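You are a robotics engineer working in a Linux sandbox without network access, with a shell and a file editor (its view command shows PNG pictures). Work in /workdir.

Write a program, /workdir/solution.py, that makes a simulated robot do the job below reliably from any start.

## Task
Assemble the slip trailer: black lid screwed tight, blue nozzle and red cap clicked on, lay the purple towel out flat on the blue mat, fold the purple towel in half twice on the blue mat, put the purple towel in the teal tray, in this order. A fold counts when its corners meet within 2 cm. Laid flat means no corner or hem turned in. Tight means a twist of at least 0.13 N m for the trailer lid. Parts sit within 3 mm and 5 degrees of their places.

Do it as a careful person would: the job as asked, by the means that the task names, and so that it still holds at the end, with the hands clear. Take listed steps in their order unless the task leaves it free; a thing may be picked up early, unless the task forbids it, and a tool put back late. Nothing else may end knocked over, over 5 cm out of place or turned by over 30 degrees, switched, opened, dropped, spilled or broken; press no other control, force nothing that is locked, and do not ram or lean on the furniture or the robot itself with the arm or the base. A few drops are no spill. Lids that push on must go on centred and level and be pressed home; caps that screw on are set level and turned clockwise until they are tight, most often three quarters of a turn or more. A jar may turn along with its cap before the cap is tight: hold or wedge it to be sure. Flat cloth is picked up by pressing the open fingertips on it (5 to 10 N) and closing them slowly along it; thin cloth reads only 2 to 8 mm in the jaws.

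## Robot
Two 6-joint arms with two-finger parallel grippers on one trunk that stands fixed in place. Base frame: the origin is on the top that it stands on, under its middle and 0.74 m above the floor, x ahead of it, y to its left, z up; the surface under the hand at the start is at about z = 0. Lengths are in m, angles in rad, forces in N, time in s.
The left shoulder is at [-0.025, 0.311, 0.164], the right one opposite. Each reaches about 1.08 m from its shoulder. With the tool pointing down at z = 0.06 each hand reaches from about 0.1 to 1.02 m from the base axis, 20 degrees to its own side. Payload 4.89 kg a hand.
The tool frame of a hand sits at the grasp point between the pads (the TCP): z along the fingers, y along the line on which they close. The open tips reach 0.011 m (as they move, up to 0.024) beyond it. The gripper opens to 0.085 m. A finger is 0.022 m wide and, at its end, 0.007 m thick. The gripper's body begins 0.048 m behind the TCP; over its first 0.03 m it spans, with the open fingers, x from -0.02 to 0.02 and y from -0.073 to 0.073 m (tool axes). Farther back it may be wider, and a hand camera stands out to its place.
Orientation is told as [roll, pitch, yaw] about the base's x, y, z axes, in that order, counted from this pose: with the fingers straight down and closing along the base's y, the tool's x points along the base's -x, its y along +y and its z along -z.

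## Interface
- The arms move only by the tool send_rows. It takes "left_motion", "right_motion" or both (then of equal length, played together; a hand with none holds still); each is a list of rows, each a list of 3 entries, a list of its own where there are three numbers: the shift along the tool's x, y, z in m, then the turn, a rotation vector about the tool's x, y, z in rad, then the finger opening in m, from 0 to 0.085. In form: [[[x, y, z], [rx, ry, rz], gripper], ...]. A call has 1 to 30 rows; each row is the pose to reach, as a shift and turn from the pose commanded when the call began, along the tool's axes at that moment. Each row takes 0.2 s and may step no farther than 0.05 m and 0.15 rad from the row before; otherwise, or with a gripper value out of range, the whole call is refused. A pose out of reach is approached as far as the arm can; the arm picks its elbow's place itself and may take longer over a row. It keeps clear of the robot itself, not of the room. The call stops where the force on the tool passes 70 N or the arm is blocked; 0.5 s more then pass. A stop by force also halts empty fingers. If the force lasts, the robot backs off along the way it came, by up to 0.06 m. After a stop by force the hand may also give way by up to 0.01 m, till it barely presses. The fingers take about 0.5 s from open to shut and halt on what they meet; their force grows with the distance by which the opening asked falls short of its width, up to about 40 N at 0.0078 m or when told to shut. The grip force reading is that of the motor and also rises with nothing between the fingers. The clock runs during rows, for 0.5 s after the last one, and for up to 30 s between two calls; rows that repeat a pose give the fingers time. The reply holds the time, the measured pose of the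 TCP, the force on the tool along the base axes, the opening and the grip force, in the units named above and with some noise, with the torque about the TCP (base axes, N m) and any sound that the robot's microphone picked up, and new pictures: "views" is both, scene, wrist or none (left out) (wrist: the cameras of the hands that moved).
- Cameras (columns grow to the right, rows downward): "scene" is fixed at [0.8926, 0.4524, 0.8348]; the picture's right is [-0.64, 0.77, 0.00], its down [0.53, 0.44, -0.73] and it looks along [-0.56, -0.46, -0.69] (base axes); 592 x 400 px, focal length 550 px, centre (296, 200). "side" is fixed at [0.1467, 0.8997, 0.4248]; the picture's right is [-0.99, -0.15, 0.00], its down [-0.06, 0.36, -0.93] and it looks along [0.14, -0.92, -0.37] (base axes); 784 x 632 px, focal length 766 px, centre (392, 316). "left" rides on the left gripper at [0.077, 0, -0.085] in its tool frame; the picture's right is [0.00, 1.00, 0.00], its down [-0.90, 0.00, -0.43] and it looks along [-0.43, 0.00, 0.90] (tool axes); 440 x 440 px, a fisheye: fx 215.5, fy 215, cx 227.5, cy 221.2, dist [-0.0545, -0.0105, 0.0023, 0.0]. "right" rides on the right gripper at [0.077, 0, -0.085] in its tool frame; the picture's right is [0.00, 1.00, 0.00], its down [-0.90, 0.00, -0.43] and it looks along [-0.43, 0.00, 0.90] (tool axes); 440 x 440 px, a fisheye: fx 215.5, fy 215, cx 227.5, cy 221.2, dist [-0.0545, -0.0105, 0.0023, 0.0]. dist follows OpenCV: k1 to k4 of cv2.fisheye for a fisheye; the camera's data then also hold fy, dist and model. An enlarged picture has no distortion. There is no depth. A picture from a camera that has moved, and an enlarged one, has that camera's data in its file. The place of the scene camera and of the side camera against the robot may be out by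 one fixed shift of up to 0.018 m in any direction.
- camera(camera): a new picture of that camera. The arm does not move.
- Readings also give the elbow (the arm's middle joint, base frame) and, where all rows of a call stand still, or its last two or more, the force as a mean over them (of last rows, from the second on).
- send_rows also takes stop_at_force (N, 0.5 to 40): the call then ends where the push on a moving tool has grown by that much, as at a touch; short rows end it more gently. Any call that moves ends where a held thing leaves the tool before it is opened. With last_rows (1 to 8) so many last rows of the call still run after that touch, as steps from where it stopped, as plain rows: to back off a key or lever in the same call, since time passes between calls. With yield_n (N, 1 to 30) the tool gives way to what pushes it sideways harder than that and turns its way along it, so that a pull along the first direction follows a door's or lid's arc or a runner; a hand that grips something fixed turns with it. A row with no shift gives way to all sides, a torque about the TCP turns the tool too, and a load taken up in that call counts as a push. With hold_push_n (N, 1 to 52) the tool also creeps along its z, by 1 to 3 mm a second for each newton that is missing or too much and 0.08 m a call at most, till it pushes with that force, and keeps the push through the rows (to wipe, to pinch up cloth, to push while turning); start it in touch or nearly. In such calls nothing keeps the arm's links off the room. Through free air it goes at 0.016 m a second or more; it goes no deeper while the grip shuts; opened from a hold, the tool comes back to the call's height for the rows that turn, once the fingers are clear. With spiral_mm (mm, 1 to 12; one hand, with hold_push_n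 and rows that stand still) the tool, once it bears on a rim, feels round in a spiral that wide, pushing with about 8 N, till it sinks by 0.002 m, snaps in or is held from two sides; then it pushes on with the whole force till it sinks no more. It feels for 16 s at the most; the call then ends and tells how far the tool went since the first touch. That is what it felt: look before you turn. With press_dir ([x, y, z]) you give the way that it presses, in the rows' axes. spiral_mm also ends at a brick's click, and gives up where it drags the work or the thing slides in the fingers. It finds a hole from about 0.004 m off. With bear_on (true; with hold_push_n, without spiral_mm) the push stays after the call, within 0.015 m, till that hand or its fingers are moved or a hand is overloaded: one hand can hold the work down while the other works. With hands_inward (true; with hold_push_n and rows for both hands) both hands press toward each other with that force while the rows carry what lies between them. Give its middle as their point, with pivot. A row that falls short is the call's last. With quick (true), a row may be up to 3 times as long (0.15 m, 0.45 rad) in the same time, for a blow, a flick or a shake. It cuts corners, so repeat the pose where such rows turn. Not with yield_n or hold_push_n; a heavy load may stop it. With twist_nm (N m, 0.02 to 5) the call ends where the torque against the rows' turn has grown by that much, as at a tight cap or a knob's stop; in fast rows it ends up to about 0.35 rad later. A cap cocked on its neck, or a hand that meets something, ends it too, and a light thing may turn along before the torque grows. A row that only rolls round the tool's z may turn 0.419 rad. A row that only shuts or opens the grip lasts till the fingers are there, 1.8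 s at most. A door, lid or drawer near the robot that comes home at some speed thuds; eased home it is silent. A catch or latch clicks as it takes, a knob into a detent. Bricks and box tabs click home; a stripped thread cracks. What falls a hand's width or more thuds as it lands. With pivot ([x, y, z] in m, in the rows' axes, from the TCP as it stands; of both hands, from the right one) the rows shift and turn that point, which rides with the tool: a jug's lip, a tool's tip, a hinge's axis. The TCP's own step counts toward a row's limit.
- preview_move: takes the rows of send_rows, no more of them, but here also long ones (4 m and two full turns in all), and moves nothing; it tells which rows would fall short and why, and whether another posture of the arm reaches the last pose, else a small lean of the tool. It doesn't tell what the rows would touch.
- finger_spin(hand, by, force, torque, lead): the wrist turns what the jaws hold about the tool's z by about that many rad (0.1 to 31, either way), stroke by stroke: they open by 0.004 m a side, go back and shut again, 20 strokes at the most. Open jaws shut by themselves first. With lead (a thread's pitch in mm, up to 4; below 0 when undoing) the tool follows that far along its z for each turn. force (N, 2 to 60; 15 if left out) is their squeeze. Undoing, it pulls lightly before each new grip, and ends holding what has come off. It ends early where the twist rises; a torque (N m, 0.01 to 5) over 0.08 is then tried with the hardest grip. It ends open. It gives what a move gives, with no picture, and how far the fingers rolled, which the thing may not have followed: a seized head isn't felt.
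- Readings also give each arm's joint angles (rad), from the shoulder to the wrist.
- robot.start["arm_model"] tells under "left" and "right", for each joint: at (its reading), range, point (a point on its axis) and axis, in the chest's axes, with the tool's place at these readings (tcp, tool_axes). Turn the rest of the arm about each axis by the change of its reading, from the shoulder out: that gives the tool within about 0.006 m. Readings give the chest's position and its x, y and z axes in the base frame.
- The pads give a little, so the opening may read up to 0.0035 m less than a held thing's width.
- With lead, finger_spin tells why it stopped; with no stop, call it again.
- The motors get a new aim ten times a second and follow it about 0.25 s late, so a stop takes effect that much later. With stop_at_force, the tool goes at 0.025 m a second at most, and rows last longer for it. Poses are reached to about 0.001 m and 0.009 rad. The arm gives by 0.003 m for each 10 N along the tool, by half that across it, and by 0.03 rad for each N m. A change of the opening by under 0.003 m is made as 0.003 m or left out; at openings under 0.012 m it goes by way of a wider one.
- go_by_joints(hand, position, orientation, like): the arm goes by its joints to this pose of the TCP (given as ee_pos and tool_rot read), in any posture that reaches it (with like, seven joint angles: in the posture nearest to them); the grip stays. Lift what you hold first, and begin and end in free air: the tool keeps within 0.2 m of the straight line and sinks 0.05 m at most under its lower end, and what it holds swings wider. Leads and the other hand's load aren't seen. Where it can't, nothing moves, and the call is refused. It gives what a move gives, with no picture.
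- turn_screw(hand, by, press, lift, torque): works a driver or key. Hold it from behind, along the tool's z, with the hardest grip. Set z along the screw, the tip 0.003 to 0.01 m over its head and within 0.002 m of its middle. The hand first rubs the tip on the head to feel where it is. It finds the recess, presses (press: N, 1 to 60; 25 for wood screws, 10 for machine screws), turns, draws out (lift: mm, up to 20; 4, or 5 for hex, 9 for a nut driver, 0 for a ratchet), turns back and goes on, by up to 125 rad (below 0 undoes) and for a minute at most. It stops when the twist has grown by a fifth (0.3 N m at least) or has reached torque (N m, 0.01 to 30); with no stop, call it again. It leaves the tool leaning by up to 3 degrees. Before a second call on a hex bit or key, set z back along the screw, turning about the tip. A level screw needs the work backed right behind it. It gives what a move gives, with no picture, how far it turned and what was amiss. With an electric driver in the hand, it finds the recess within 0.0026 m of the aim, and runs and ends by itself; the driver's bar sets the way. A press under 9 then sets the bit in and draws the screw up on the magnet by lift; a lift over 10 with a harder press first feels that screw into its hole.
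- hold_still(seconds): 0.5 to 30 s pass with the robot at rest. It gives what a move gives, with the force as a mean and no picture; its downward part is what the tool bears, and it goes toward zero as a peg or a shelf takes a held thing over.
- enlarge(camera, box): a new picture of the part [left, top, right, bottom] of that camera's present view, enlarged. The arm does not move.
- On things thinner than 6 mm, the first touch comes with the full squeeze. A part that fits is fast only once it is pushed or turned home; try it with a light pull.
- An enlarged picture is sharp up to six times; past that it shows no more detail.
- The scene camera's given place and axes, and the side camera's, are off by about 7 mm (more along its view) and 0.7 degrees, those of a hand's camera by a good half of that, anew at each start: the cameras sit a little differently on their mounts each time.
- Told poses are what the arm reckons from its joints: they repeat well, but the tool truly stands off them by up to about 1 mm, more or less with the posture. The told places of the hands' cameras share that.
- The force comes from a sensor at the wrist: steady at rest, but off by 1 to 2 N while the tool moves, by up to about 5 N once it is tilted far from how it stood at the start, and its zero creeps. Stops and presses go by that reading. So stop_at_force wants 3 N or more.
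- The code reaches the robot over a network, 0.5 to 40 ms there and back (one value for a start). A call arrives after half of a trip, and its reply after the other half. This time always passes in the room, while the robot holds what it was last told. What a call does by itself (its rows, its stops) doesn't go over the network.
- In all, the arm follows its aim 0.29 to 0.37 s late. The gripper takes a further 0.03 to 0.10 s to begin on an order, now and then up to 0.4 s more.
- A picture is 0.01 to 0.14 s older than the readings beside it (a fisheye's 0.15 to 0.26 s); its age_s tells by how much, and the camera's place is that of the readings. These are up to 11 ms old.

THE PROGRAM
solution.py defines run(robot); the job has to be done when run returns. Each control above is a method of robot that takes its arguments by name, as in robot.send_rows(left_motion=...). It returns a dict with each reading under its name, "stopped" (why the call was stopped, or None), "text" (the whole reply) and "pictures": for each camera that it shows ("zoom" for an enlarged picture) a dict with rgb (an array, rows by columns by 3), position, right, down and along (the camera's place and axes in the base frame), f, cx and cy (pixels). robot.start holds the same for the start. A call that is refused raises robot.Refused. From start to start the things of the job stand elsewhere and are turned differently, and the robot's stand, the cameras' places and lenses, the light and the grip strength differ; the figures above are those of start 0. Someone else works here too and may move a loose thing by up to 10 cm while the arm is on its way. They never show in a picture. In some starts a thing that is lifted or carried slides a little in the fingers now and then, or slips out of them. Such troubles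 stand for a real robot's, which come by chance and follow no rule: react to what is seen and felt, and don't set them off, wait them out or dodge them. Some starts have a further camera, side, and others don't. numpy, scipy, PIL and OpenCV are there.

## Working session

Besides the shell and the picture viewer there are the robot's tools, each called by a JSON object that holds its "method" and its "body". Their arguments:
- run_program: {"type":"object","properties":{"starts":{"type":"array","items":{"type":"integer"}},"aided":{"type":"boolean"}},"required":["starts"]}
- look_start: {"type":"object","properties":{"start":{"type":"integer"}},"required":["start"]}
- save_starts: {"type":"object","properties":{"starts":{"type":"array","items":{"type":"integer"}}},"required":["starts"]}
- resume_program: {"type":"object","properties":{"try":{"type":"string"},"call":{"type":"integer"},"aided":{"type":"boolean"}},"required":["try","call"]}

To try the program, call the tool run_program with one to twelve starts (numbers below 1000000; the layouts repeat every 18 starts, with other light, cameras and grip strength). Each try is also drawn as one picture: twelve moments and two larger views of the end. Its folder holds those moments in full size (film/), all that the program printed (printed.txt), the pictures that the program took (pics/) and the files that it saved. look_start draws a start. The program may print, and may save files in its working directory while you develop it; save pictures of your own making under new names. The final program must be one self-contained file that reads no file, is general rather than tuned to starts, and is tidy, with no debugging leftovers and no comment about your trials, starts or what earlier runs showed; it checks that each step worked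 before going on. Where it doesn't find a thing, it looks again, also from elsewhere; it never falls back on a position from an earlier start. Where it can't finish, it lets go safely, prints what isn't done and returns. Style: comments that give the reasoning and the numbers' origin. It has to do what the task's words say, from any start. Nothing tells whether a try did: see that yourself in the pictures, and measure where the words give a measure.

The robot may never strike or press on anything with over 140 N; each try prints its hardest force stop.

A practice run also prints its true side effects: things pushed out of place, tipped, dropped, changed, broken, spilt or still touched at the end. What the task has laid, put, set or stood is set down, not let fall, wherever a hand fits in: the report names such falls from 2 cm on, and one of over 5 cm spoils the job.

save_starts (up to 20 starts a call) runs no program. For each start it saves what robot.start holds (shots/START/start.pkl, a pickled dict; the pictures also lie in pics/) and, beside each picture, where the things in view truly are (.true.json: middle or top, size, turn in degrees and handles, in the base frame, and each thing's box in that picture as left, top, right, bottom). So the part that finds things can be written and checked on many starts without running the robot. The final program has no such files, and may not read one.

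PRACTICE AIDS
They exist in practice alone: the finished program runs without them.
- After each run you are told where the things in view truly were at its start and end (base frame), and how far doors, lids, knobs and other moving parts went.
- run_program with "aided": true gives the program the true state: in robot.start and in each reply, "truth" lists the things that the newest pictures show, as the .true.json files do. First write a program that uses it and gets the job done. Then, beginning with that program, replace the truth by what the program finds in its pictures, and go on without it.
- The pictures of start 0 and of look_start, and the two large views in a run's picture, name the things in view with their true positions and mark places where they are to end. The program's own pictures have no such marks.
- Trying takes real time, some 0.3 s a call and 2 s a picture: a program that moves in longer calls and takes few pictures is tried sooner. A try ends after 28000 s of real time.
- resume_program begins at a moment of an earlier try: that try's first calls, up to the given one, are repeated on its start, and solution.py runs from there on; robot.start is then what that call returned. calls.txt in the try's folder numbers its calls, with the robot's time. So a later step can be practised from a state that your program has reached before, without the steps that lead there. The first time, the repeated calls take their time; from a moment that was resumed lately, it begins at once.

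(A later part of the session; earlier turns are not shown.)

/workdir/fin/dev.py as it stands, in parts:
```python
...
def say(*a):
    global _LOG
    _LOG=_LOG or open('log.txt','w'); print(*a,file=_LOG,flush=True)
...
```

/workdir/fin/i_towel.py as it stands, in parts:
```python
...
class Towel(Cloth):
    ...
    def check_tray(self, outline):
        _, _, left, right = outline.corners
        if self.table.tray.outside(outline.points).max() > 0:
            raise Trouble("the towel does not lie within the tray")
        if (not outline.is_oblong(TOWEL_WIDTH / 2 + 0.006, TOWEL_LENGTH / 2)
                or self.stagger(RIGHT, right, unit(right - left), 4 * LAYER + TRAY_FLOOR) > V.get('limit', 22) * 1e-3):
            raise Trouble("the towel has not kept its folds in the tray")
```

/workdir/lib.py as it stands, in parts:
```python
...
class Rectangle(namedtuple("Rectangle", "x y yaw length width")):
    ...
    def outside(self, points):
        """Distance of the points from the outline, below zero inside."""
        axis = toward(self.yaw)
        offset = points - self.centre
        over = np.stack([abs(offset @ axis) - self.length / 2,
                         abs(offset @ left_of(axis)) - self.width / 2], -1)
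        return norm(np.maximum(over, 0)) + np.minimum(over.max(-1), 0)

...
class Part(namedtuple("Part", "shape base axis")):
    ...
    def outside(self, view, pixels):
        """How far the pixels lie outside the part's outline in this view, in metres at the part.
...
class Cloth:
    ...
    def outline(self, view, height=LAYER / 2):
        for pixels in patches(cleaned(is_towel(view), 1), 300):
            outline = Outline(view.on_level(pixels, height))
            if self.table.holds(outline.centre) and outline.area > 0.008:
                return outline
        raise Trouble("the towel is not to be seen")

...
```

```bash
cd /workdir && cat fin/e_table.py fin/g_trailer.py
```

```text
# ---------------------------------------------------------------------------------------------
# What stands on the table, and how much room it leaves the hand
# ---------------------------------------------------------------------------------------------

PARKED = {LEFT: Pose(vec(0.38, 0.55, 0.35), down()), RIGHT: Pose(vec(0.45, -0.5, 0.33), down())}
ROBOT_FEET = vec([0.02, 0, 0.05], [0.06, -0.42, 0.08], [0.06, 0.42, 0.08])  # x, y, radius
TRAY_SIZE, TRAY_HEIGHT, TRAY_FLOOR, HEAP_HEIGHT = (0.29, 0.23), 0.04, 0.004, 0.075


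def hand_balls(gap):
    """Balls (x, y, z, radius) in the tool frame that cover fingers, links, body and camera.
    The first four are the fingertips."""
    tip, half = fingertip(gap), gap / 2
    balls = [(x, side * (half + 0.0035), tip - 0.004, 0.005) for x in (-0.007, 0.007) for side in (-1, 1)]
    for side in (-1, 1):
        balls += [(0, side * (half + 0.005), tip - 0.02, 0.011),
                  (0, side * (half + 0.014), tip - 0.042, 0.015),
                  (0, side * (0.047 + 0.12 * gap), -0.065, 0.019)]
    balls += [(0, 0, z, 0.038) for z in (-0.11, -0.15, -0.19)]
    return np.array(balls + [(0, 0, -0.065, 0.022), (*CAMERA_PLACE, 0.024)])


class Table:
    """The things seen so far, and the ways of the right hand among them."""

    def __init__(self, arms, eyes):
        self.arms, self.eyes = arms, eyes
        self.mat = self.tray = None
        self.heap = np.zeros((0, 3))  # points on the towel's outline
        self.parts = {}  # shape -> Part, for those that stand or lie on the table
        self.trailer_top = BOTTLE.length

    @property
    def towel_origin(self):
        """The mat's middle, or as near it as leaves the left hand room in front of its base."""
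        return vec(max(self.mat.x, 0.4), min(self.mat.y, 0.145), 0)

    def holds(self, point):
        """Whether a point is in the working area: the mat, and the table to its right."""
        return (0 < point[0] < self.mat.corner(1, 0)[0] + 0.1
                and -0.72 < point[1] < self.mat.corner(0, 1)[1] + 0.02
                and (norm(ROBOT_FEET[:, :2] - point[:2]) > ROBOT_FEET[:, 2] + 0.02).all())

    def floor_at(self, point):
        return TRAY_FLOOR if self.tray and self.tray.outside(point) < 0 else 0.0

    def obstacles(self, without=None):
        """Upright cylinders (x, y, radius, top). Two huge ones stand for the crowded bench
        beyond the mat and for the laundry to its left."""
        far = 50.0
        found = [(x, y, radius, 0.1 if y else 1.0) for x, y, radius in ROBOT_FEET]
        found += [(self.mat.corner(1, 0)[0] + 0.1 + far, 0, far, 0.2),
                  (0.4, self.mat.corner(0, 1)[1] + 0.03 + far, far, 0.12)]
        found += [(x, y, 0.02, HEAP_HEIGHT) for x, y, _ in self.heap]
        if self.tray:
            found += [(*self.tray.corner(*side)[:2], 0.004, TRAY_HEIGHT)
                      for s in np.linspace(-1, 1, 30) for side in ((s, 1), (s, -1), (1, s), (-1, s))]
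        for shape, part in self.parts.items():
            if shape is without:
                continue
            x, y, z = part.centre
            if shape is BOTTLE:
                found += [(x, y, 0.027, 0.066), (x, y, 0.018, 0.088), (x, y, 0.009, self.trailer_top)]
            else:
                found += [(x, y, max(shape.radius, shape.length / 2), z + shape.length / 2)]
        return np.array(found)

    @staticmethod
    def room(pose, gap, obstacles, hand=RIGHT):
        """The least distance of a hand and its wrist from anything; below zero if the pose
        collides, or if the arm would be folded, stretched or twisted to near its limits."""
        joints = arm_joints(hand, pose)
        if (joints is None or not 0.45 < joints[2] < 2.72 or math.sin(joints[4]) < 0.45
                or abs(joints[5]) > ROLL_RANGE):
            return -1.0
        balls = hand_balls(gap)
        middles = np.vstack([pose.p + balls[:, :3] @ pose.R.T, arm_shape(hand, joints)[1]])
        radii = np.append(balls[:, 3], [0.065] * 3)
        beside = norm(middles[:, None, :2] - obstacles[:, :2]) - obstacles[:, 2]
        above = middles[:, None, 2] - obstacles[:, 3]
        nearest = np.hypot(np.maximum(beside, 0), np.maximum(above, 0)).min(axis=1)
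        # The table cannot have been moved, so only the wrist keeps its distance from it.
        return min((nearest - radii).min(), (middles[-3:, 2] - radii[-3:]).min(),
                   (middles[4:, 2] - radii[4:]).min() + 0.02)

    def go(self, poses, gap=None, without=None, deeper=0.0):
        """Take the right hand to the first of these poses that it can get to, and return that.

        It goes as low as is safe, so that a part which slips out of the fingers falls little."""
        obstacles = self.obstacles(without)
        for goal in itertools.islice(poses, 12):
            heights = []
            for height in (0.07, 0.12, 0.16, 0.2, 0.28):
                way = round_the_base(RIGHT, at_least(self.arms.pose(RIGHT), height), at_least(goal, height))
                if all(self.room(way(s), gap or 0.04, obstacles) > 0.02 for s in np.linspace(0, 1, 25)):
                    heights.append(height)
            for height in sorted({*heights[:1], *heights[-1:]}) or [0.28]:
                if self.arms.reaches(RIGHT, goal, height, deeper):
                    self.arms.travel(RIGHT, goal, gap, height)
                    return goal
        raise OutOfReach("the right hand finds no way there")

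    def joint_travel(self, pose):
        now, then = arm_joints(RIGHT, self.arms.pose(RIGHT)), arm_joints(RIGHT, pose)
        return 0.0 if now is None else abs(then - now).max()

    def look_down(self, point, height=0.14, yaws=None, slant=0.0, gap=None):
        """Bring the right camera above `point`, or `slant` short of it, or as near as it can go."""
        outward, obstacles = unit(flat(point - SHOULDER)), self.obstacles()
        place = CAMERA_PLACE + CAMERA_AXES @ self.eyes.mount[RIGHT][:3]
        options = []
        for yaw, aside, lift in itertools.product(yaws or np.radians(np.arange(0, 360, 20)),
                                                  (0, 0.04, 0.08, 0.12), (0, 0.05)):
            camera = flat(point) - slant * toward(yaw) + aside * outward
            pose = Pose(camera - flat(down(yaw) @ place) + (height + lift) * UP, down(yaw))
            if self.room(pose, gap or self.arms.opening[RIGHT], obstacles) > 0.012:
                options.append((60 * aside + 10 * lift + 0.3 * self.joint_travel(pose), pose))
        return self.go(best_first(options), gap)

    # -- finding things --

    def find_mat(self, hand):
        """Look at the table from high up, from another place each time, till the mat is seen."""
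        for x, y in ((0.47, 0.1), (0.55, 0.2), (0.4, 0.0)):
            self.arms.travel(hand, Pose(vec(x, y, 0.36), down()), OPEN)
            view = self.eyes.wide(hand)
            for pixels in patches(cleaned(is_mat(view), 2), 5000)[:1]:
                box = Rectangle.around(view.on_level(pixels))
                if 0.3 < box.width and box.length < 0.8:
                    if abs(box.yaw) > math.pi / 4:  # its first side is to be the one along x
                        box = Rectangle(box.x, box.y, box.yaw % math.pi - math.pi / 2, box.width, box.length)
                    self.mat = box
                    return view
        raise Trouble("the blue mat is not to be seen")

    def calibrate(self, hand, views):
        mount, mat, miss = calibrate(views, self.mat)
        if miss > 0.5:
            raise Trouble(f"the {hand} camera's views of the mat do not agree")
        self.eyes.mount[hand], self.mat = mount, mat

    def note_tray(self, view):
        for pixels in patches(cleaned(is_tray(view), 1), 2000):
            box = Rectangle.around(view.on_level(cv2.convexHull(pixels)[:, 0], TRAY_HEIGHT))
            if self.holds(box.centre) and norm(vec(box.length, box.width) - TRAY_SIZE) < 0.025:
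                self.tray = box
                return True
        return False

    def note_heap(self, view):
        for pixels in patches(cleaned(is_towel(view), 1), 1000):
            points = view.on_level(thinned(pixels, 30), 0.02)
            if self.holds(points.mean(axis=0)):
                self.heap = np.vstack([points, (points + points.mean(axis=0)) / 2])
                return

    def sightings(self, view, shape):
        """Where this view shows something of the shape's colour and size."""
        boxes = [box for _, box in outlines(view, shape, self.mat, shape.length / 3 if shape is not BOTTLE else 0.045)]
        bottle = self.parts.get(BOTTLE) if shape is not BOTTLE else None
        return [box.centre for box in boxes if self.holds(box.centre)
                and not (bottle and bottle.outside(view, view.project(box.centre + shape.length / 3 * UP)[None])[0] < 0)]

    def note_things(self, view):
        """Bring the places of the tray and the loose parts up to date from a wide view."""
        self.note_tray(view)
        for shape in list(self.parts):
            places = self.sightings(view, shape)
            if len(places) == 1 and norm(places[0] - flat(self.parts[shape].centre)) > 0.015:
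                self.parts[shape] = shape.standing(*places[0][:2])

    def search_views(self):
        """Views that between them cover the working area, the strip beside the mat first."""
        side = self.mat.corner(0, -1)[1]
        for x, y, yaw in ((0.42, side - 0.08, 0.0), (0.55, side - 0.12, 1.3), (0.36, side, -1.3),
                          (0.5, self.mat.y, 0.0), (0.5, -0.55, 0.0), (0.3, self.mat.y, 1.3)):
            try:
                self.go([Pose(vec(x, y, 0.3), down(yaw))], OPEN if self.arms.gap(RIGHT) < 0.005 else None)
            except OutOfReach:
                continue
            yield self.eyes.wide(RIGHT)

    def places(self, shape):
        """Where a part may be: where it was last seen, then wherever a search turns it up."""
        if shape in self.parts:
            yield flat(self.parts[shape].centre)
        for view in self.search_views():
            self.note_things(view)
            yield from self.sightings(view, shape)


def best_first(options):
    return [pose for _, pose in sorted(options, key=lambda option: option[0])]


# ---------------------------------------------------------------------------------------------
# Assembling the slip trailer
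# ---------------------------------------------------------------------------------------------

# Heights of each part's open end over the table: level with the top of what it goes onto, and home.
MEETS = {LID: 0.084, NOZZLE: 0.095, CAP: 0.120}
HOME = {LID: 0.070, NOZZLE: 0.086, CAP: 0.104}
ON_THREAD = 0.075  # the lid when it rests on the thread, 10.4 rad from tight at a pitch of 3 mm
STROKE = 5.7  # of the wrist, within its range
HELD_STROKE = 1.1  # beside the left hand, where the two stay 10 mm apart
HOLD_LEAN = 0.9  # of the left hand: its body is then under the right one's, its camera off the table
TIGHT = 0.2  # N m: the 0.13 asked for, and a margin for the reading's noise
TOWEL_ROOM = 0.266  # that hand goes 0.215 m right of the towel's origin; it and the cap are 0.047 m thick
LID_PUSH, SNAP_PUSH = 12, 17  # N. A weak grip of 24 N lets a part slide from about 18 N on.


class Assembly(Handler):
    def __init__(self, table):
        super().__init__(table)
        self.lid_on = False
        self.tried = None  # the part last pushed on, which a failed try may have left there

    # -- the bottle --

    def find_bottle(self):
        """The bottle's axis to a few tenths of a millimetre, from straight above its dark mouth or
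        its lid: seen from there, an error in height makes none in place."""
        table = self.table
        shape, floor = (LID, HOME[LID]) if self.lid_on else (MOUTH, 0.0)
        for point in table.places(BOTTLE):
            for _ in range(4):
                table.look_down(point, table.trailer_top + 0.055)
                view = self.eyes.close(RIGHT, point + 0.08 * UP, 0.04)
                fits = [fit_outline(view, pixels, lambda x, y: shape.standing(x, y, floor), box[:2], (0.001,) * 2)
                        for pixels, box in outlines(view, shape, table.mat, 0.08)]
                part, miss = min(fits, key=lambda fit: fit[1], default=(None, 1))
                say('bottle', part and part.base, miss, 'nadir', view.position)
                seen = [flat(part.base)] if miss < 0.0012 else table.sightings(self.eyes.wide(RIGHT), BOTTLE)
                if not seen:
                    break
                last, point = point, min(seen, key=lambda place: norm(place - point))
                table.parts[BOTTLE] = BOTTLE.standing(*point[:2])
                if miss < 0.0012 and norm(point - last) < 0.006:
                    return point
        raise Trouble("the bottle is nowhere to be seen")

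    def workable(self, point, margin=0.004):
        """Whether the upright hand can turn all round over a bottle at this point."""
        obstacles = self.table.obstacles(BOTTLE)
        return all(self.table.room(upright_at(RIGHT, point + 0.093 * UP, roll), 0.05, obstacles) > margin
                   for roll in np.linspace(-STROKE / 2, STROKE / 2, 20))

    def shift_bottle(self, suits):
        """Move the bottle to the nearest place that suits. It skims the table, so that it would
        stay on its foot if it slipped."""
        table, arms = self.table, self.arms
        start = self.find_bottle()
        self.pick_anyhow(table.parts[BOTTLE])
        grip, obstacles = arms.pose(RIGHT), table.obstacles()
        for distance, yaw in itertools.product(np.arange(0.0, 0.3, 0.01), YAWS):
            way = np.linspace(0, distance, 8)[:, None] * toward(yaw)
            beside = norm((start + way)[:, None, :2] - obstacles[:, :2]) - obstacles[:, 2] - BOTTLE.radius
            if (beside.min() > min(0.008, beside[0].min() - 1e-6) and suits(start + way[-1])
                    and all(table.room(Pose(grip.p + step, grip.R), 0.05, obstacles) > 0 for step in way)):
                table.parts[BOTTLE] = BOTTLE.standing(*(start + way[-1])[:2])
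                arms.shift([RIGHT], 0.006 * UP)
                arms.shift([RIGHT], way[-1], seconds=1 + 10 * distance)
                arms.touch(RIGHT, 0.012, step=0.002)
                self.let_go()
                return self.withdraw()
        raise Trouble("there is no free place for the bottle")

    def make_room(self):
        """Move the bottle if it is cramped, or where the right hand will pass with the towel."""
        table = self.table

        def suits(place, margin):
            return place[1] < table.towel_origin[1] - TOWEL_ROOM - margin and self.workable(place, margin)

        if BOTTLE in table.parts and not suits(table.parts[BOTTLE].base, 0.004):
            self.shift_bottle(lambda place: suits(place, 0.012))

    # -- putting the parts on --

    def bring_over(self, shape):
        """Take the part and hold it 10 mm above its place."""
        arms = self.arms
        self.take_upright(shape)
        axis = self.find_bottle()
        if not self.workable(axis):
            raise Trouble("the bottle stands where the hand has no room")
        roll = np.clip(arm_joints(RIGHT, arms.pose(RIGHT))[5], -2.4, 2.4)
        R = upright_at(RIGHT, axis + 0.1 * UP, -STROKE / 2 if shape is LID else roll).R
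        hover = Pose(axis + (MEETS[shape] + 0.01) * UP - R @ self.in_hand(), R)
        arms.travel(RIGHT, hover, height=arms.pose(RIGHT).p[2])
        arms.settle(RIGHT, hover, 0.0003)

    def in_hand(self):
        """The held part's open end in the tool frame. The pads centre it along their own line."""
        part, grip = self.held
        return grip.R.T @ (part.base - grip.p) * vec(1, 0, 1)

    def height(self):
        """Of the held part's open end, unless it has slid in the fingers."""
        pose = self.arms.pose(RIGHT)
        return (pose.p + pose.R @ self.in_hand())[2]

    def sink_to(self, height, force):
        return self.arms.touch(RIGHT, self.height() - height, force, step=0.002 if force < 10 else 0.001)

    def feel_round(self):
        """Let a part that bears on a rim find its way in; tell how far it sank."""
        before = self.height()
        self.arms.send({RIGHT: [(self.arms.pose(RIGHT), 0)] * 2}, hold_push_n=8, spiral_mm=5)
        self.unload()
        return before - self.height()

    def roll_to(self, angle, **options):
        return self.arms.roll(RIGHT, angle - arm_joints(RIGHT, self.arms.pose(RIGHT))[5], **options)

    def start_lid(self):
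        """Set the lid on the neck. Where it goes straight on, give it the first stroke too."""
        self.bring_over(LID)
        if not self.sink_to(ON_THREAD - 0.006, 4):
            raise Trouble("the lid did not meet the bottle's neck")
        say('LID touch', self.height())
        if self.height() > (MEETS[LID] + ON_THREAD) / 2 and self.feel_round() > 0.005:
            # It is on the neck, but may sit off the tool's axis. Turning would drag the bottle.
            self.lid_on = True
            self.let_go()
            return self.withdraw()
        before = self.height()
        stopped = self.roll_to(STROKE / 2, step=0.25, hold_push_n=LID_PUSH, twist_nm=TIGHT)
        say('LID sank', before - self.height(), stopped)
        # On the thread a stroke draws it down by 2.7 mm; on the rim, or cocked, it stays up.
        if stopped or before - self.height() < 0.0014:
            self.roll_to(-STROKE / 2, step=0.25, hold_push_n=5)
            self.unload()
            raise Trouble("the lid did not take the thread")
        self.lid_on = True

    def new_grip(self, roll):
        """Open, turn the wrist to this angle, and take hold of the lid again."""
        held = self.held
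        self.let_go()
        self.roll_to(roll)
        self.close(LID, self.arms.opening[RIGHT] - 0.006)
        self.held = held

    def bottle_grips(self, lid_grip):
        """Poses in which the left hand can hold the bottle's body, each with the angle of the right
        wrist at which the two hands stand side by side, their cameras out of the way."""
        table, axis, options = self.table, flat(lid_grip), []
        obstacles = table.obstacles(BOTTLE)
        for aside in np.arange(-1.4, 1.41, 0.1):
            side = heading(SHOULDER * MIRROR[LEFT] - axis) + aside
            R = leaning(toward(side), HOLD_LEAN) @ down(side + math.pi)
            grip = backed(Pose(axis + 0.04 * UP, R), 0.008)
            room = min(table.room(backed(grip, by), OPEN, obstacles, LEFT) for by in (0, 0.05, 0.12))
            roll = arm_joints(RIGHT, Pose(lid_grip, down(side)))[5]
            if room > 0.003 and abs(roll) + HELD_STROKE / 2 < ROLL_RANGE:
                options.append((abs(aside) - 50 * min(room, 0.02), (grip, roll)))
        return best_first(options)

    def tighten(self):
        """On the table the bottle turns along from about 0.05 N m on, so the left hand holds it."""
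        arms = self.arms
        options = self.bottle_grips(arms.pose(RIGHT).p)
        for grip, roll in options[:6]:
            self.new_grip(roll - HELD_STROKE / 2)
            if arms.reaches(LEFT, backed(grip, 0.12)):
                break
        else:
            raise Trouble("the left hand cannot get at the bottle")
        arms.travel(LEFT, backed(grip, 0.12), OPEN)
        try:
            arms.move({LEFT: grip}, seconds=2.0)
            arms.settle(LEFT, grip, 0.001)
            arms.grip([LEFT], 0.07, 0.062, 0.056, 0.052, 0.048, 0.045, 0.045)
            if arms.gap(LEFT) < 0.048:
                raise Trouble("the left hand missed the bottle")
            for _ in range(12):  # enough for the whole thread, had the bottle turned along
                stopped = self.roll_to(roll + HELD_STROKE / 2, step=0.05, twist_nm=TIGHT)
                say('LID twist', arms.reply["right_torque"], arms.reply["left_torque"], stopped)
                if stopped and "torque" in stopped:
                    return self.let_go()
                self.new_grip(roll - HELD_STROKE / 2)
            raise Trouble("the lid did not come tight")
        finally:
            arms.grip([LEFT], 0.056, 0.07, OPEN, OPEN)
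            arms.move({LEFT: backed(arms.pose(LEFT), 0.12)}, seconds=1.5)
            arms.travel(LEFT, PARKED[LEFT])

    def screw_lid(self):
        if not self.lid_on:
            self.start_lid()
        self.table.trailer_top = ON_THREAD + LID.length
        if not self.held:
            lid = LID.standing(*self.find_bottle()[:2], ON_THREAD)
            self.pick(lid, [upright_at(RIGHT, upright_grip(lid, 0).p, -STROKE / 2)])
            self.roll_to(STROKE / 2, step=0.25, hold_push_n=LID_PUSH, twist_nm=TIGHT)
        self.new_grip(-STROKE / 2)
        self.roll_to(STROKE / 2, step=0.25, hold_push_n=LID_PUSH, twist_nm=TIGHT)
        say('LID down', self.height())
        self.tighten()

    def sits(self, shape, axis):
        """Whether the right camera, as it stands, shows the part on the trailer."""
        part = shape.standing(*axis[:2], HOME[shape])
        view = self.eyes.close(RIGHT, part.centre, 0.035)
        rings = part.rings()[:2]
        inside = (rings + rings.mean(axis=(0, 1))) / 2
        share = sample(shape.colour(view, self.table.mat), view.project(inside)).mean()
        say('sits', shape.name, share)
        return share > 0.4

    def push_on(self, shape):
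        """Push the held part on. It snaps home at about 12 N."""
        arms = self.arms
        snaps = arms.snaps
        for _ in range(3):
            if not self.sink_to(HOME[shape] - 0.004, 4):
                raise Trouble(f"the {shape.name} did not meet the trailer")
            say('PRESS touch', self.height())
            self.sink_to(HOME[shape] - 0.004 - SNAP_PUSH * COMPLIANCE, SNAP_PUSH)
            say('PRESS end', self.height(), arms.snaps - snaps)
            if arms.snaps > snaps or self.height() < MEETS[shape] - 0.006:
                break
            self.feel_round()
        else:
            raise Trouble(f"the {shape.name} does not find its seat")
        self.let_go()
        return arms.snaps > snaps

    def press_on(self, shape, axis):
        """A weak grip lets the part slide before it snaps; a fingertip on its top cannot slide."""
        arms = self.arms
        snaps = arms.snaps
        top = upright_at(RIGHT, axis + (HOME[shape] + shape.length + fingertip(0)) * UP, 0.0)
        hover = self.table.go([Pose(top.p + 0.025 * UP + 0.0035 * top.R[:, 1], top.R)], 0.0)
        arms.settle(RIGHT, hover)
        arms.touch(RIGHT, 0.028, step=0.002)
        arms.touch(RIGHT, 0.02, force=30, step=0.001)
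        self.unload()
        return arms.snaps > snaps

    def click_on(self, shape):
        """Tell whether it was heard to snap."""
        if self.tried is shape:
            axis = self.find_bottle()
            if self.sits(shape, axis):
                return self.press_on(shape, axis)
        self.bring_over(shape)
        self.tried = shape
        return self.push_on(shape)

    def add(self, shape):
        table = self.table
        self.make_room()
        if shape is LID:
            self.screw_lid()
        elif not self.click_on(shape):
            raise Trouble(f"the {shape.name} did not click")
        # Pressing pushes the bottle a few millimetres along; it now stands under the hand.
        axis = flat(self.arms.pose(RIGHT).p)
        table.parts[BOTTLE], table.trailer_top = BOTTLE.standing(*axis[:2]), HOME[shape] + shape.length
        self.withdraw()
        if shape is not LID and not self.sits(shape, axis):
            raise Trouble(f"the {shape.name} did not stay on")
```

```bash
cd /workdir && python3 - <<'E'
import re
p='fin/i_towel.py'; s=open(p).read()
s=s.replace("""        if self.table.tray.outside(outline.points).max() > 0:
""","""        say('TRAYCHK', self.table.tray, self.table.tray.outside(outline.points).max(), outline.centre - self.table.tray.centre)
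        if self.table.tray.outside(outline.points).max() > 0.004:
""")
open(p,'w').write(s)
E
./b.sh exp/full.py '[{"tries":3,"vary":{"twist":[0.12,0.2,0.25]}}]'; cat fin/dev.py; cat sum.sh; cat an_cyc.py
```

```text
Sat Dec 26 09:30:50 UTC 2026
# ---- development harness (not part of the final program) ----
import pickle, os, json, re, time, traceback
np.set_printoptions(precision=4, suppress=True, linewidth=200)
_LOG=None
def say(*a):
    global _LOG
    _LOG=_LOG or open('log.txt','w'); print(*a,file=_LOG,flush=True)
class Spy:
    def __init__(s,r): s.r=r; s.start=dict(r.start); s.start['pictures']={h:dict(rgb=np.zeros((440,440,3)),f=215.5,fy=215,cx=227.5,cy=221.2,dist=[-0.0545,-0.0105,0.0023,0],model='fisheye') for h in HANDS}|(r.start.get('pictures') or {}); s.Refused=r.Refused; s.n=0; s.truth={t['name']:t for t in r.start.get('truth',[])}; s.tag=''; s.last=r.start; s.keep=True
    def __getattr__(s,name):
        def f(**kw):
            s.n+=1
            try: o=getattr(s.r,name)(**kw)
            except s.Refused as e: say(s.n,name,'REFUSED',e); raise
            for t in o.get('truth',[]) or []: s.truth[t['name']]=t
            opts={k:(v if not k.endswith('_motion') else len(v)) for k,v in kw.items()}
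            if name in('camera','enlarge'):
                pic=next(iter(o['pictures'].values())); say(s.n,name,opts,s.tag)
                if s.keep: os.makedirs('d',exist_ok=True); pickle.dump(dict(pic=pic,cam=kw['camera'],tag=s.tag,truth=dict(s.truth),seen=[t['name'] for t in o.get('truth',[]) or []],last={k:v for k,v in s.last.items() if k not in('pictures','text','arm_model')}),open('d/%03d.pkl'%s.n,'wb'))
            elif name=='preview_move': say(s.n,'preview',o['text'][:200].replace('\n',' '))
            else:
                s.last=o
                for h in [h for h in HANDS if h+'_motion' in kw] or ([kw['hand']] if 'hand' in kw else []):
                    say(s.n,h[0],'t',o['time'],o[h+'_ee_pos'],o[h+'_tool_rot'],'F',o[h+'_contact_force'],'T',o[h+'_torque'],'gap',o[h+'_finger_gap'],o[h+'_finger_force'],{k:v for k,v in opts.items() if not k.endswith('_motion')} or '')
                x=[l[:260] for l in o['text'].split('\n') if not re.match(r'(left_|right_|chest|time|left joints|right joints)',l)]
                if x: say('    >>',x)
            return o
        return f
def claim():
    Q=json.load(open('/workdir/exp/queue.json'))
    for k,v in enumerate(Q):
        try: os.mkdir('/workdir/exp/claimed/%d'%k)
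        except OSError: continue
        print('VARIANT',v); return v
    print('VARIANT last',Q[-1]); return Q[-1]
def restore(T,run):
    l=[l for l in open('/workdir/runs/%s/log.txt'%run) if l.startswith('SURVEY')][0].replace('np.float64','')
    T.mat,T.tray=[Rectangle(*[float(x) for x in re.findall(r'=\(?(-?[\d.e-]+)',m)]) for m in re.findall(r'Rectangle\((.*?width=\(?[\d.]+)',l)]
    for h in HANDS: T.eyes.mount[h]=np.array([float(x) for x in re.search(r"'%s': array\(\[([^\]]*)\]"%h,l).group(1).split(',')])
    T.trailer_top=0.124
def rel(r,tag):
    t=r.truth['purple towel']; C=np.array(t['own_corners'])
    say('TRUTH',tag,C.tolist(),t['lies_open'],t['top_z']); return C,t
def show(o): say('OUTLINE',o.corners.round(4).tolist(),o.sides,o.blunt,round(o.area,4))
def stack(r,tag,yaw=0.0):
    C,t=rel(r,tag); D=C[:,None]-C[None]; R=turn(-yaw*UP)
    print(tag,r.n,' '.join(n+str(np.round(1e3*R@(C[i]-C[3])).astype(int).tolist()).replace(' ','') for n,i in (('B',2),('C',1),('D',0))),'xy %.1f'%(1e3*norm(D[...,:2]).max()),'top',t['top_z'])
def side_view(W,point,radius=0.09,frm=Y,dist=0.16,hand=LEFT,lean=0.75):
    """hand camera low, looking at point from direction frm"""
    a=W.arms; R=leaning(frm,lean)@down(heading(-frm))
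    R=leaning(frm,lean)@down(heading(-frm)); p=Pose(flat(point)+dist*frm+0.05*UP-R@CAMERA_PLACE,R)
    p=at_least(p,0.05); a.travel(hand,p,OPEN,0.15); return W.eyes.close(hand,point,radius)

HOOK=lambda tag: None
#!/bin/bash
# sum.sh RUN : grips of every start of a batch
for d in /workdir/runs/$1_start*; do echo -n "${d##*start}: "; grep -h -E "PINCH|LIFTED|DRAGF" $d/log.txt | sed -e 's/np.float64//g' | tr '\n' '|' | sed -E 's/(\.[0-9]{4})[0-9]+/\1/g; s/PINCH//g; s/[][ ]//g; s/([(,])0\./\1./g'; echo; done
import sys,glob,json,re,ast,numpy as np
def rows(*runs):
    out=[]
    for run in runs:
      for d in sorted(glob.glob(f'/workdir/runs/{run}_start*'),key=lambda s:int(s.split('start')[-1])):
        try: Rs=[json.loads(l) for l in open(d+'/res.txt')]
        except OSError: continue
        logs=open(d+'/log.txt').read().split('CYCLE ')[1:]
        for R,L in zip(Rs,logs):
            R['run']=d.split('/')[-1]; R['start']=int(d.split('start')[-1]); R['log']=L; R['trails']=L.count('TRAIL')
            g=re.findall(r'GAPS (\[.*\])',L); R['gaps']=ast.literal_eval(g[0]) if g else None
            g=re.findall(r'LIFTED ([\d.]+)',L); R['lift']=float(g[0]) if g else None
            if 'flat' in R:
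                F=np.array(R['flat']['C']); O=np.array(R['flat']['o']['c']); i=[int(np.argmin(np.linalg.norm(F[:,:2]-c,axis=1))) for c in O]; R['idx']=i
                T=F[i]; al=(T[2:].mean(0)-T[:2].mean(0))[:2]; al/=np.linalg.norm(al); R['skew']=500*((T[1]-T[0])[:2]@al+(T[2]-T[3])[:2]@al)
                D,C,B,A=i
                if 'hung' in R:
                    H=1e3*np.array(R['hung']['C']); R['hang']=np.array([H[D,2]-H[C,2],H[A,2]-H[B,2]])
                    P=np.array(R['pinched']['p']); R['bias']=1e3*np.array([P[0,1]-T[:2,1].mean(),P[1,1]-T[2:,1].mean()])
                if 'f1' in R:
                    G=1e3*np.array(R['f1']['C']); R['far']=(G[B]-G[A])[:2]; R['near']=(G[C]-G[D])[:2]; R['s']=(R['far'][0]+R['near'][0])/2
                for tag,yaw in (('f2',0),('tray',R.get('yaw',0))):
                    if tag in R:
                        G=1e3*np.array(R[tag]['C'])[:,:2]; M=np.array([[np.cos(yaw),np.sin(yaw)],[-np.sin(yaw),np.cos(yaw)]])
                        R[tag+'r']=(G[[B,C,D]]-G[A])@M.T; R[tag+'x']=np.linalg.norm(G[:,None]-G[None],axis=-1).max()
            out.append(R)
    return out
f=lambda a:','.join('%d'%round(x) for x in np.ravel(a))
def reg(Rs,y,keys,name):
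    Rs=[R for R in Rs if y(R) is not None]
    if len(Rs)<len(keys)+3: return
    get=lambda R,k:R['V'][k] if k in R['V'] else R[k]
    Xm=np.array([[get(R,k) for k in keys] for R in Rs],float); mu=Xm.mean(0); Xm=np.column_stack([np.ones(len(Rs)),Xm-mu]); Y=np.array([y(R) for R in Rs]); w=np.ones(len(Y))
    for _ in range(20):
        b=np.linalg.lstsq(Xm*w[:,None],Y*w,rcond=None)[0]; r=Y-Xm@b; sd=1.48*np.median(abs(r))+.3; w=1/np.sqrt(1+(r/(2*sd))**2)
    se=sd*np.sqrt(np.diag(np.linalg.pinv(Xm.T@Xm)))
    print(name,'n',len(Y),'mean %.1f sd %.1f |'%(b[0],sd),' '.join('%s %.2f±%.2f'%(k,x,e) for k,x,e in zip(keys,b[1:],se[1:])))
if __name__=='__main__':
    for R in rows(*sys.argv[1:]):
        s='%2d.%d %s t%d'%(R['start'],R['cycle'],','.join(str(v) for v in R['V'].values()),R['trails'])
        if R.get('st_f2') is not None: s+=' st%s,%s'%(R['st_f2'],R.get('st_tray'))
        if 'flat' in R: s+=' i%s o%.2f k%d'%(''.join(map(str,R['idx'])),R['flat']['open'],R['skew'])
        if 'hang' in R: s+=' b%s h%s'%(f(R['bias']),f(R['hang']))
        if 'f1' in R: s+=' |g%s s%d ov%s'%(f(np.array(R['gaps'] or [0])*1e4),round(R['s']),f([R['near'][1],R['far'][1]]))
        for t in('f2','tray'):
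            if t in R: s+=' |%s/%s=%.0f'%(f(R[t+'r'][:,0]),f(R[t+'r'][:,1]),R[t+'x'])
        if R['lift']: s+=' L%d'%(R['lift']*1e4)
        print(s.replace('0.','.') if 0 else s,R.get('err',''))
```

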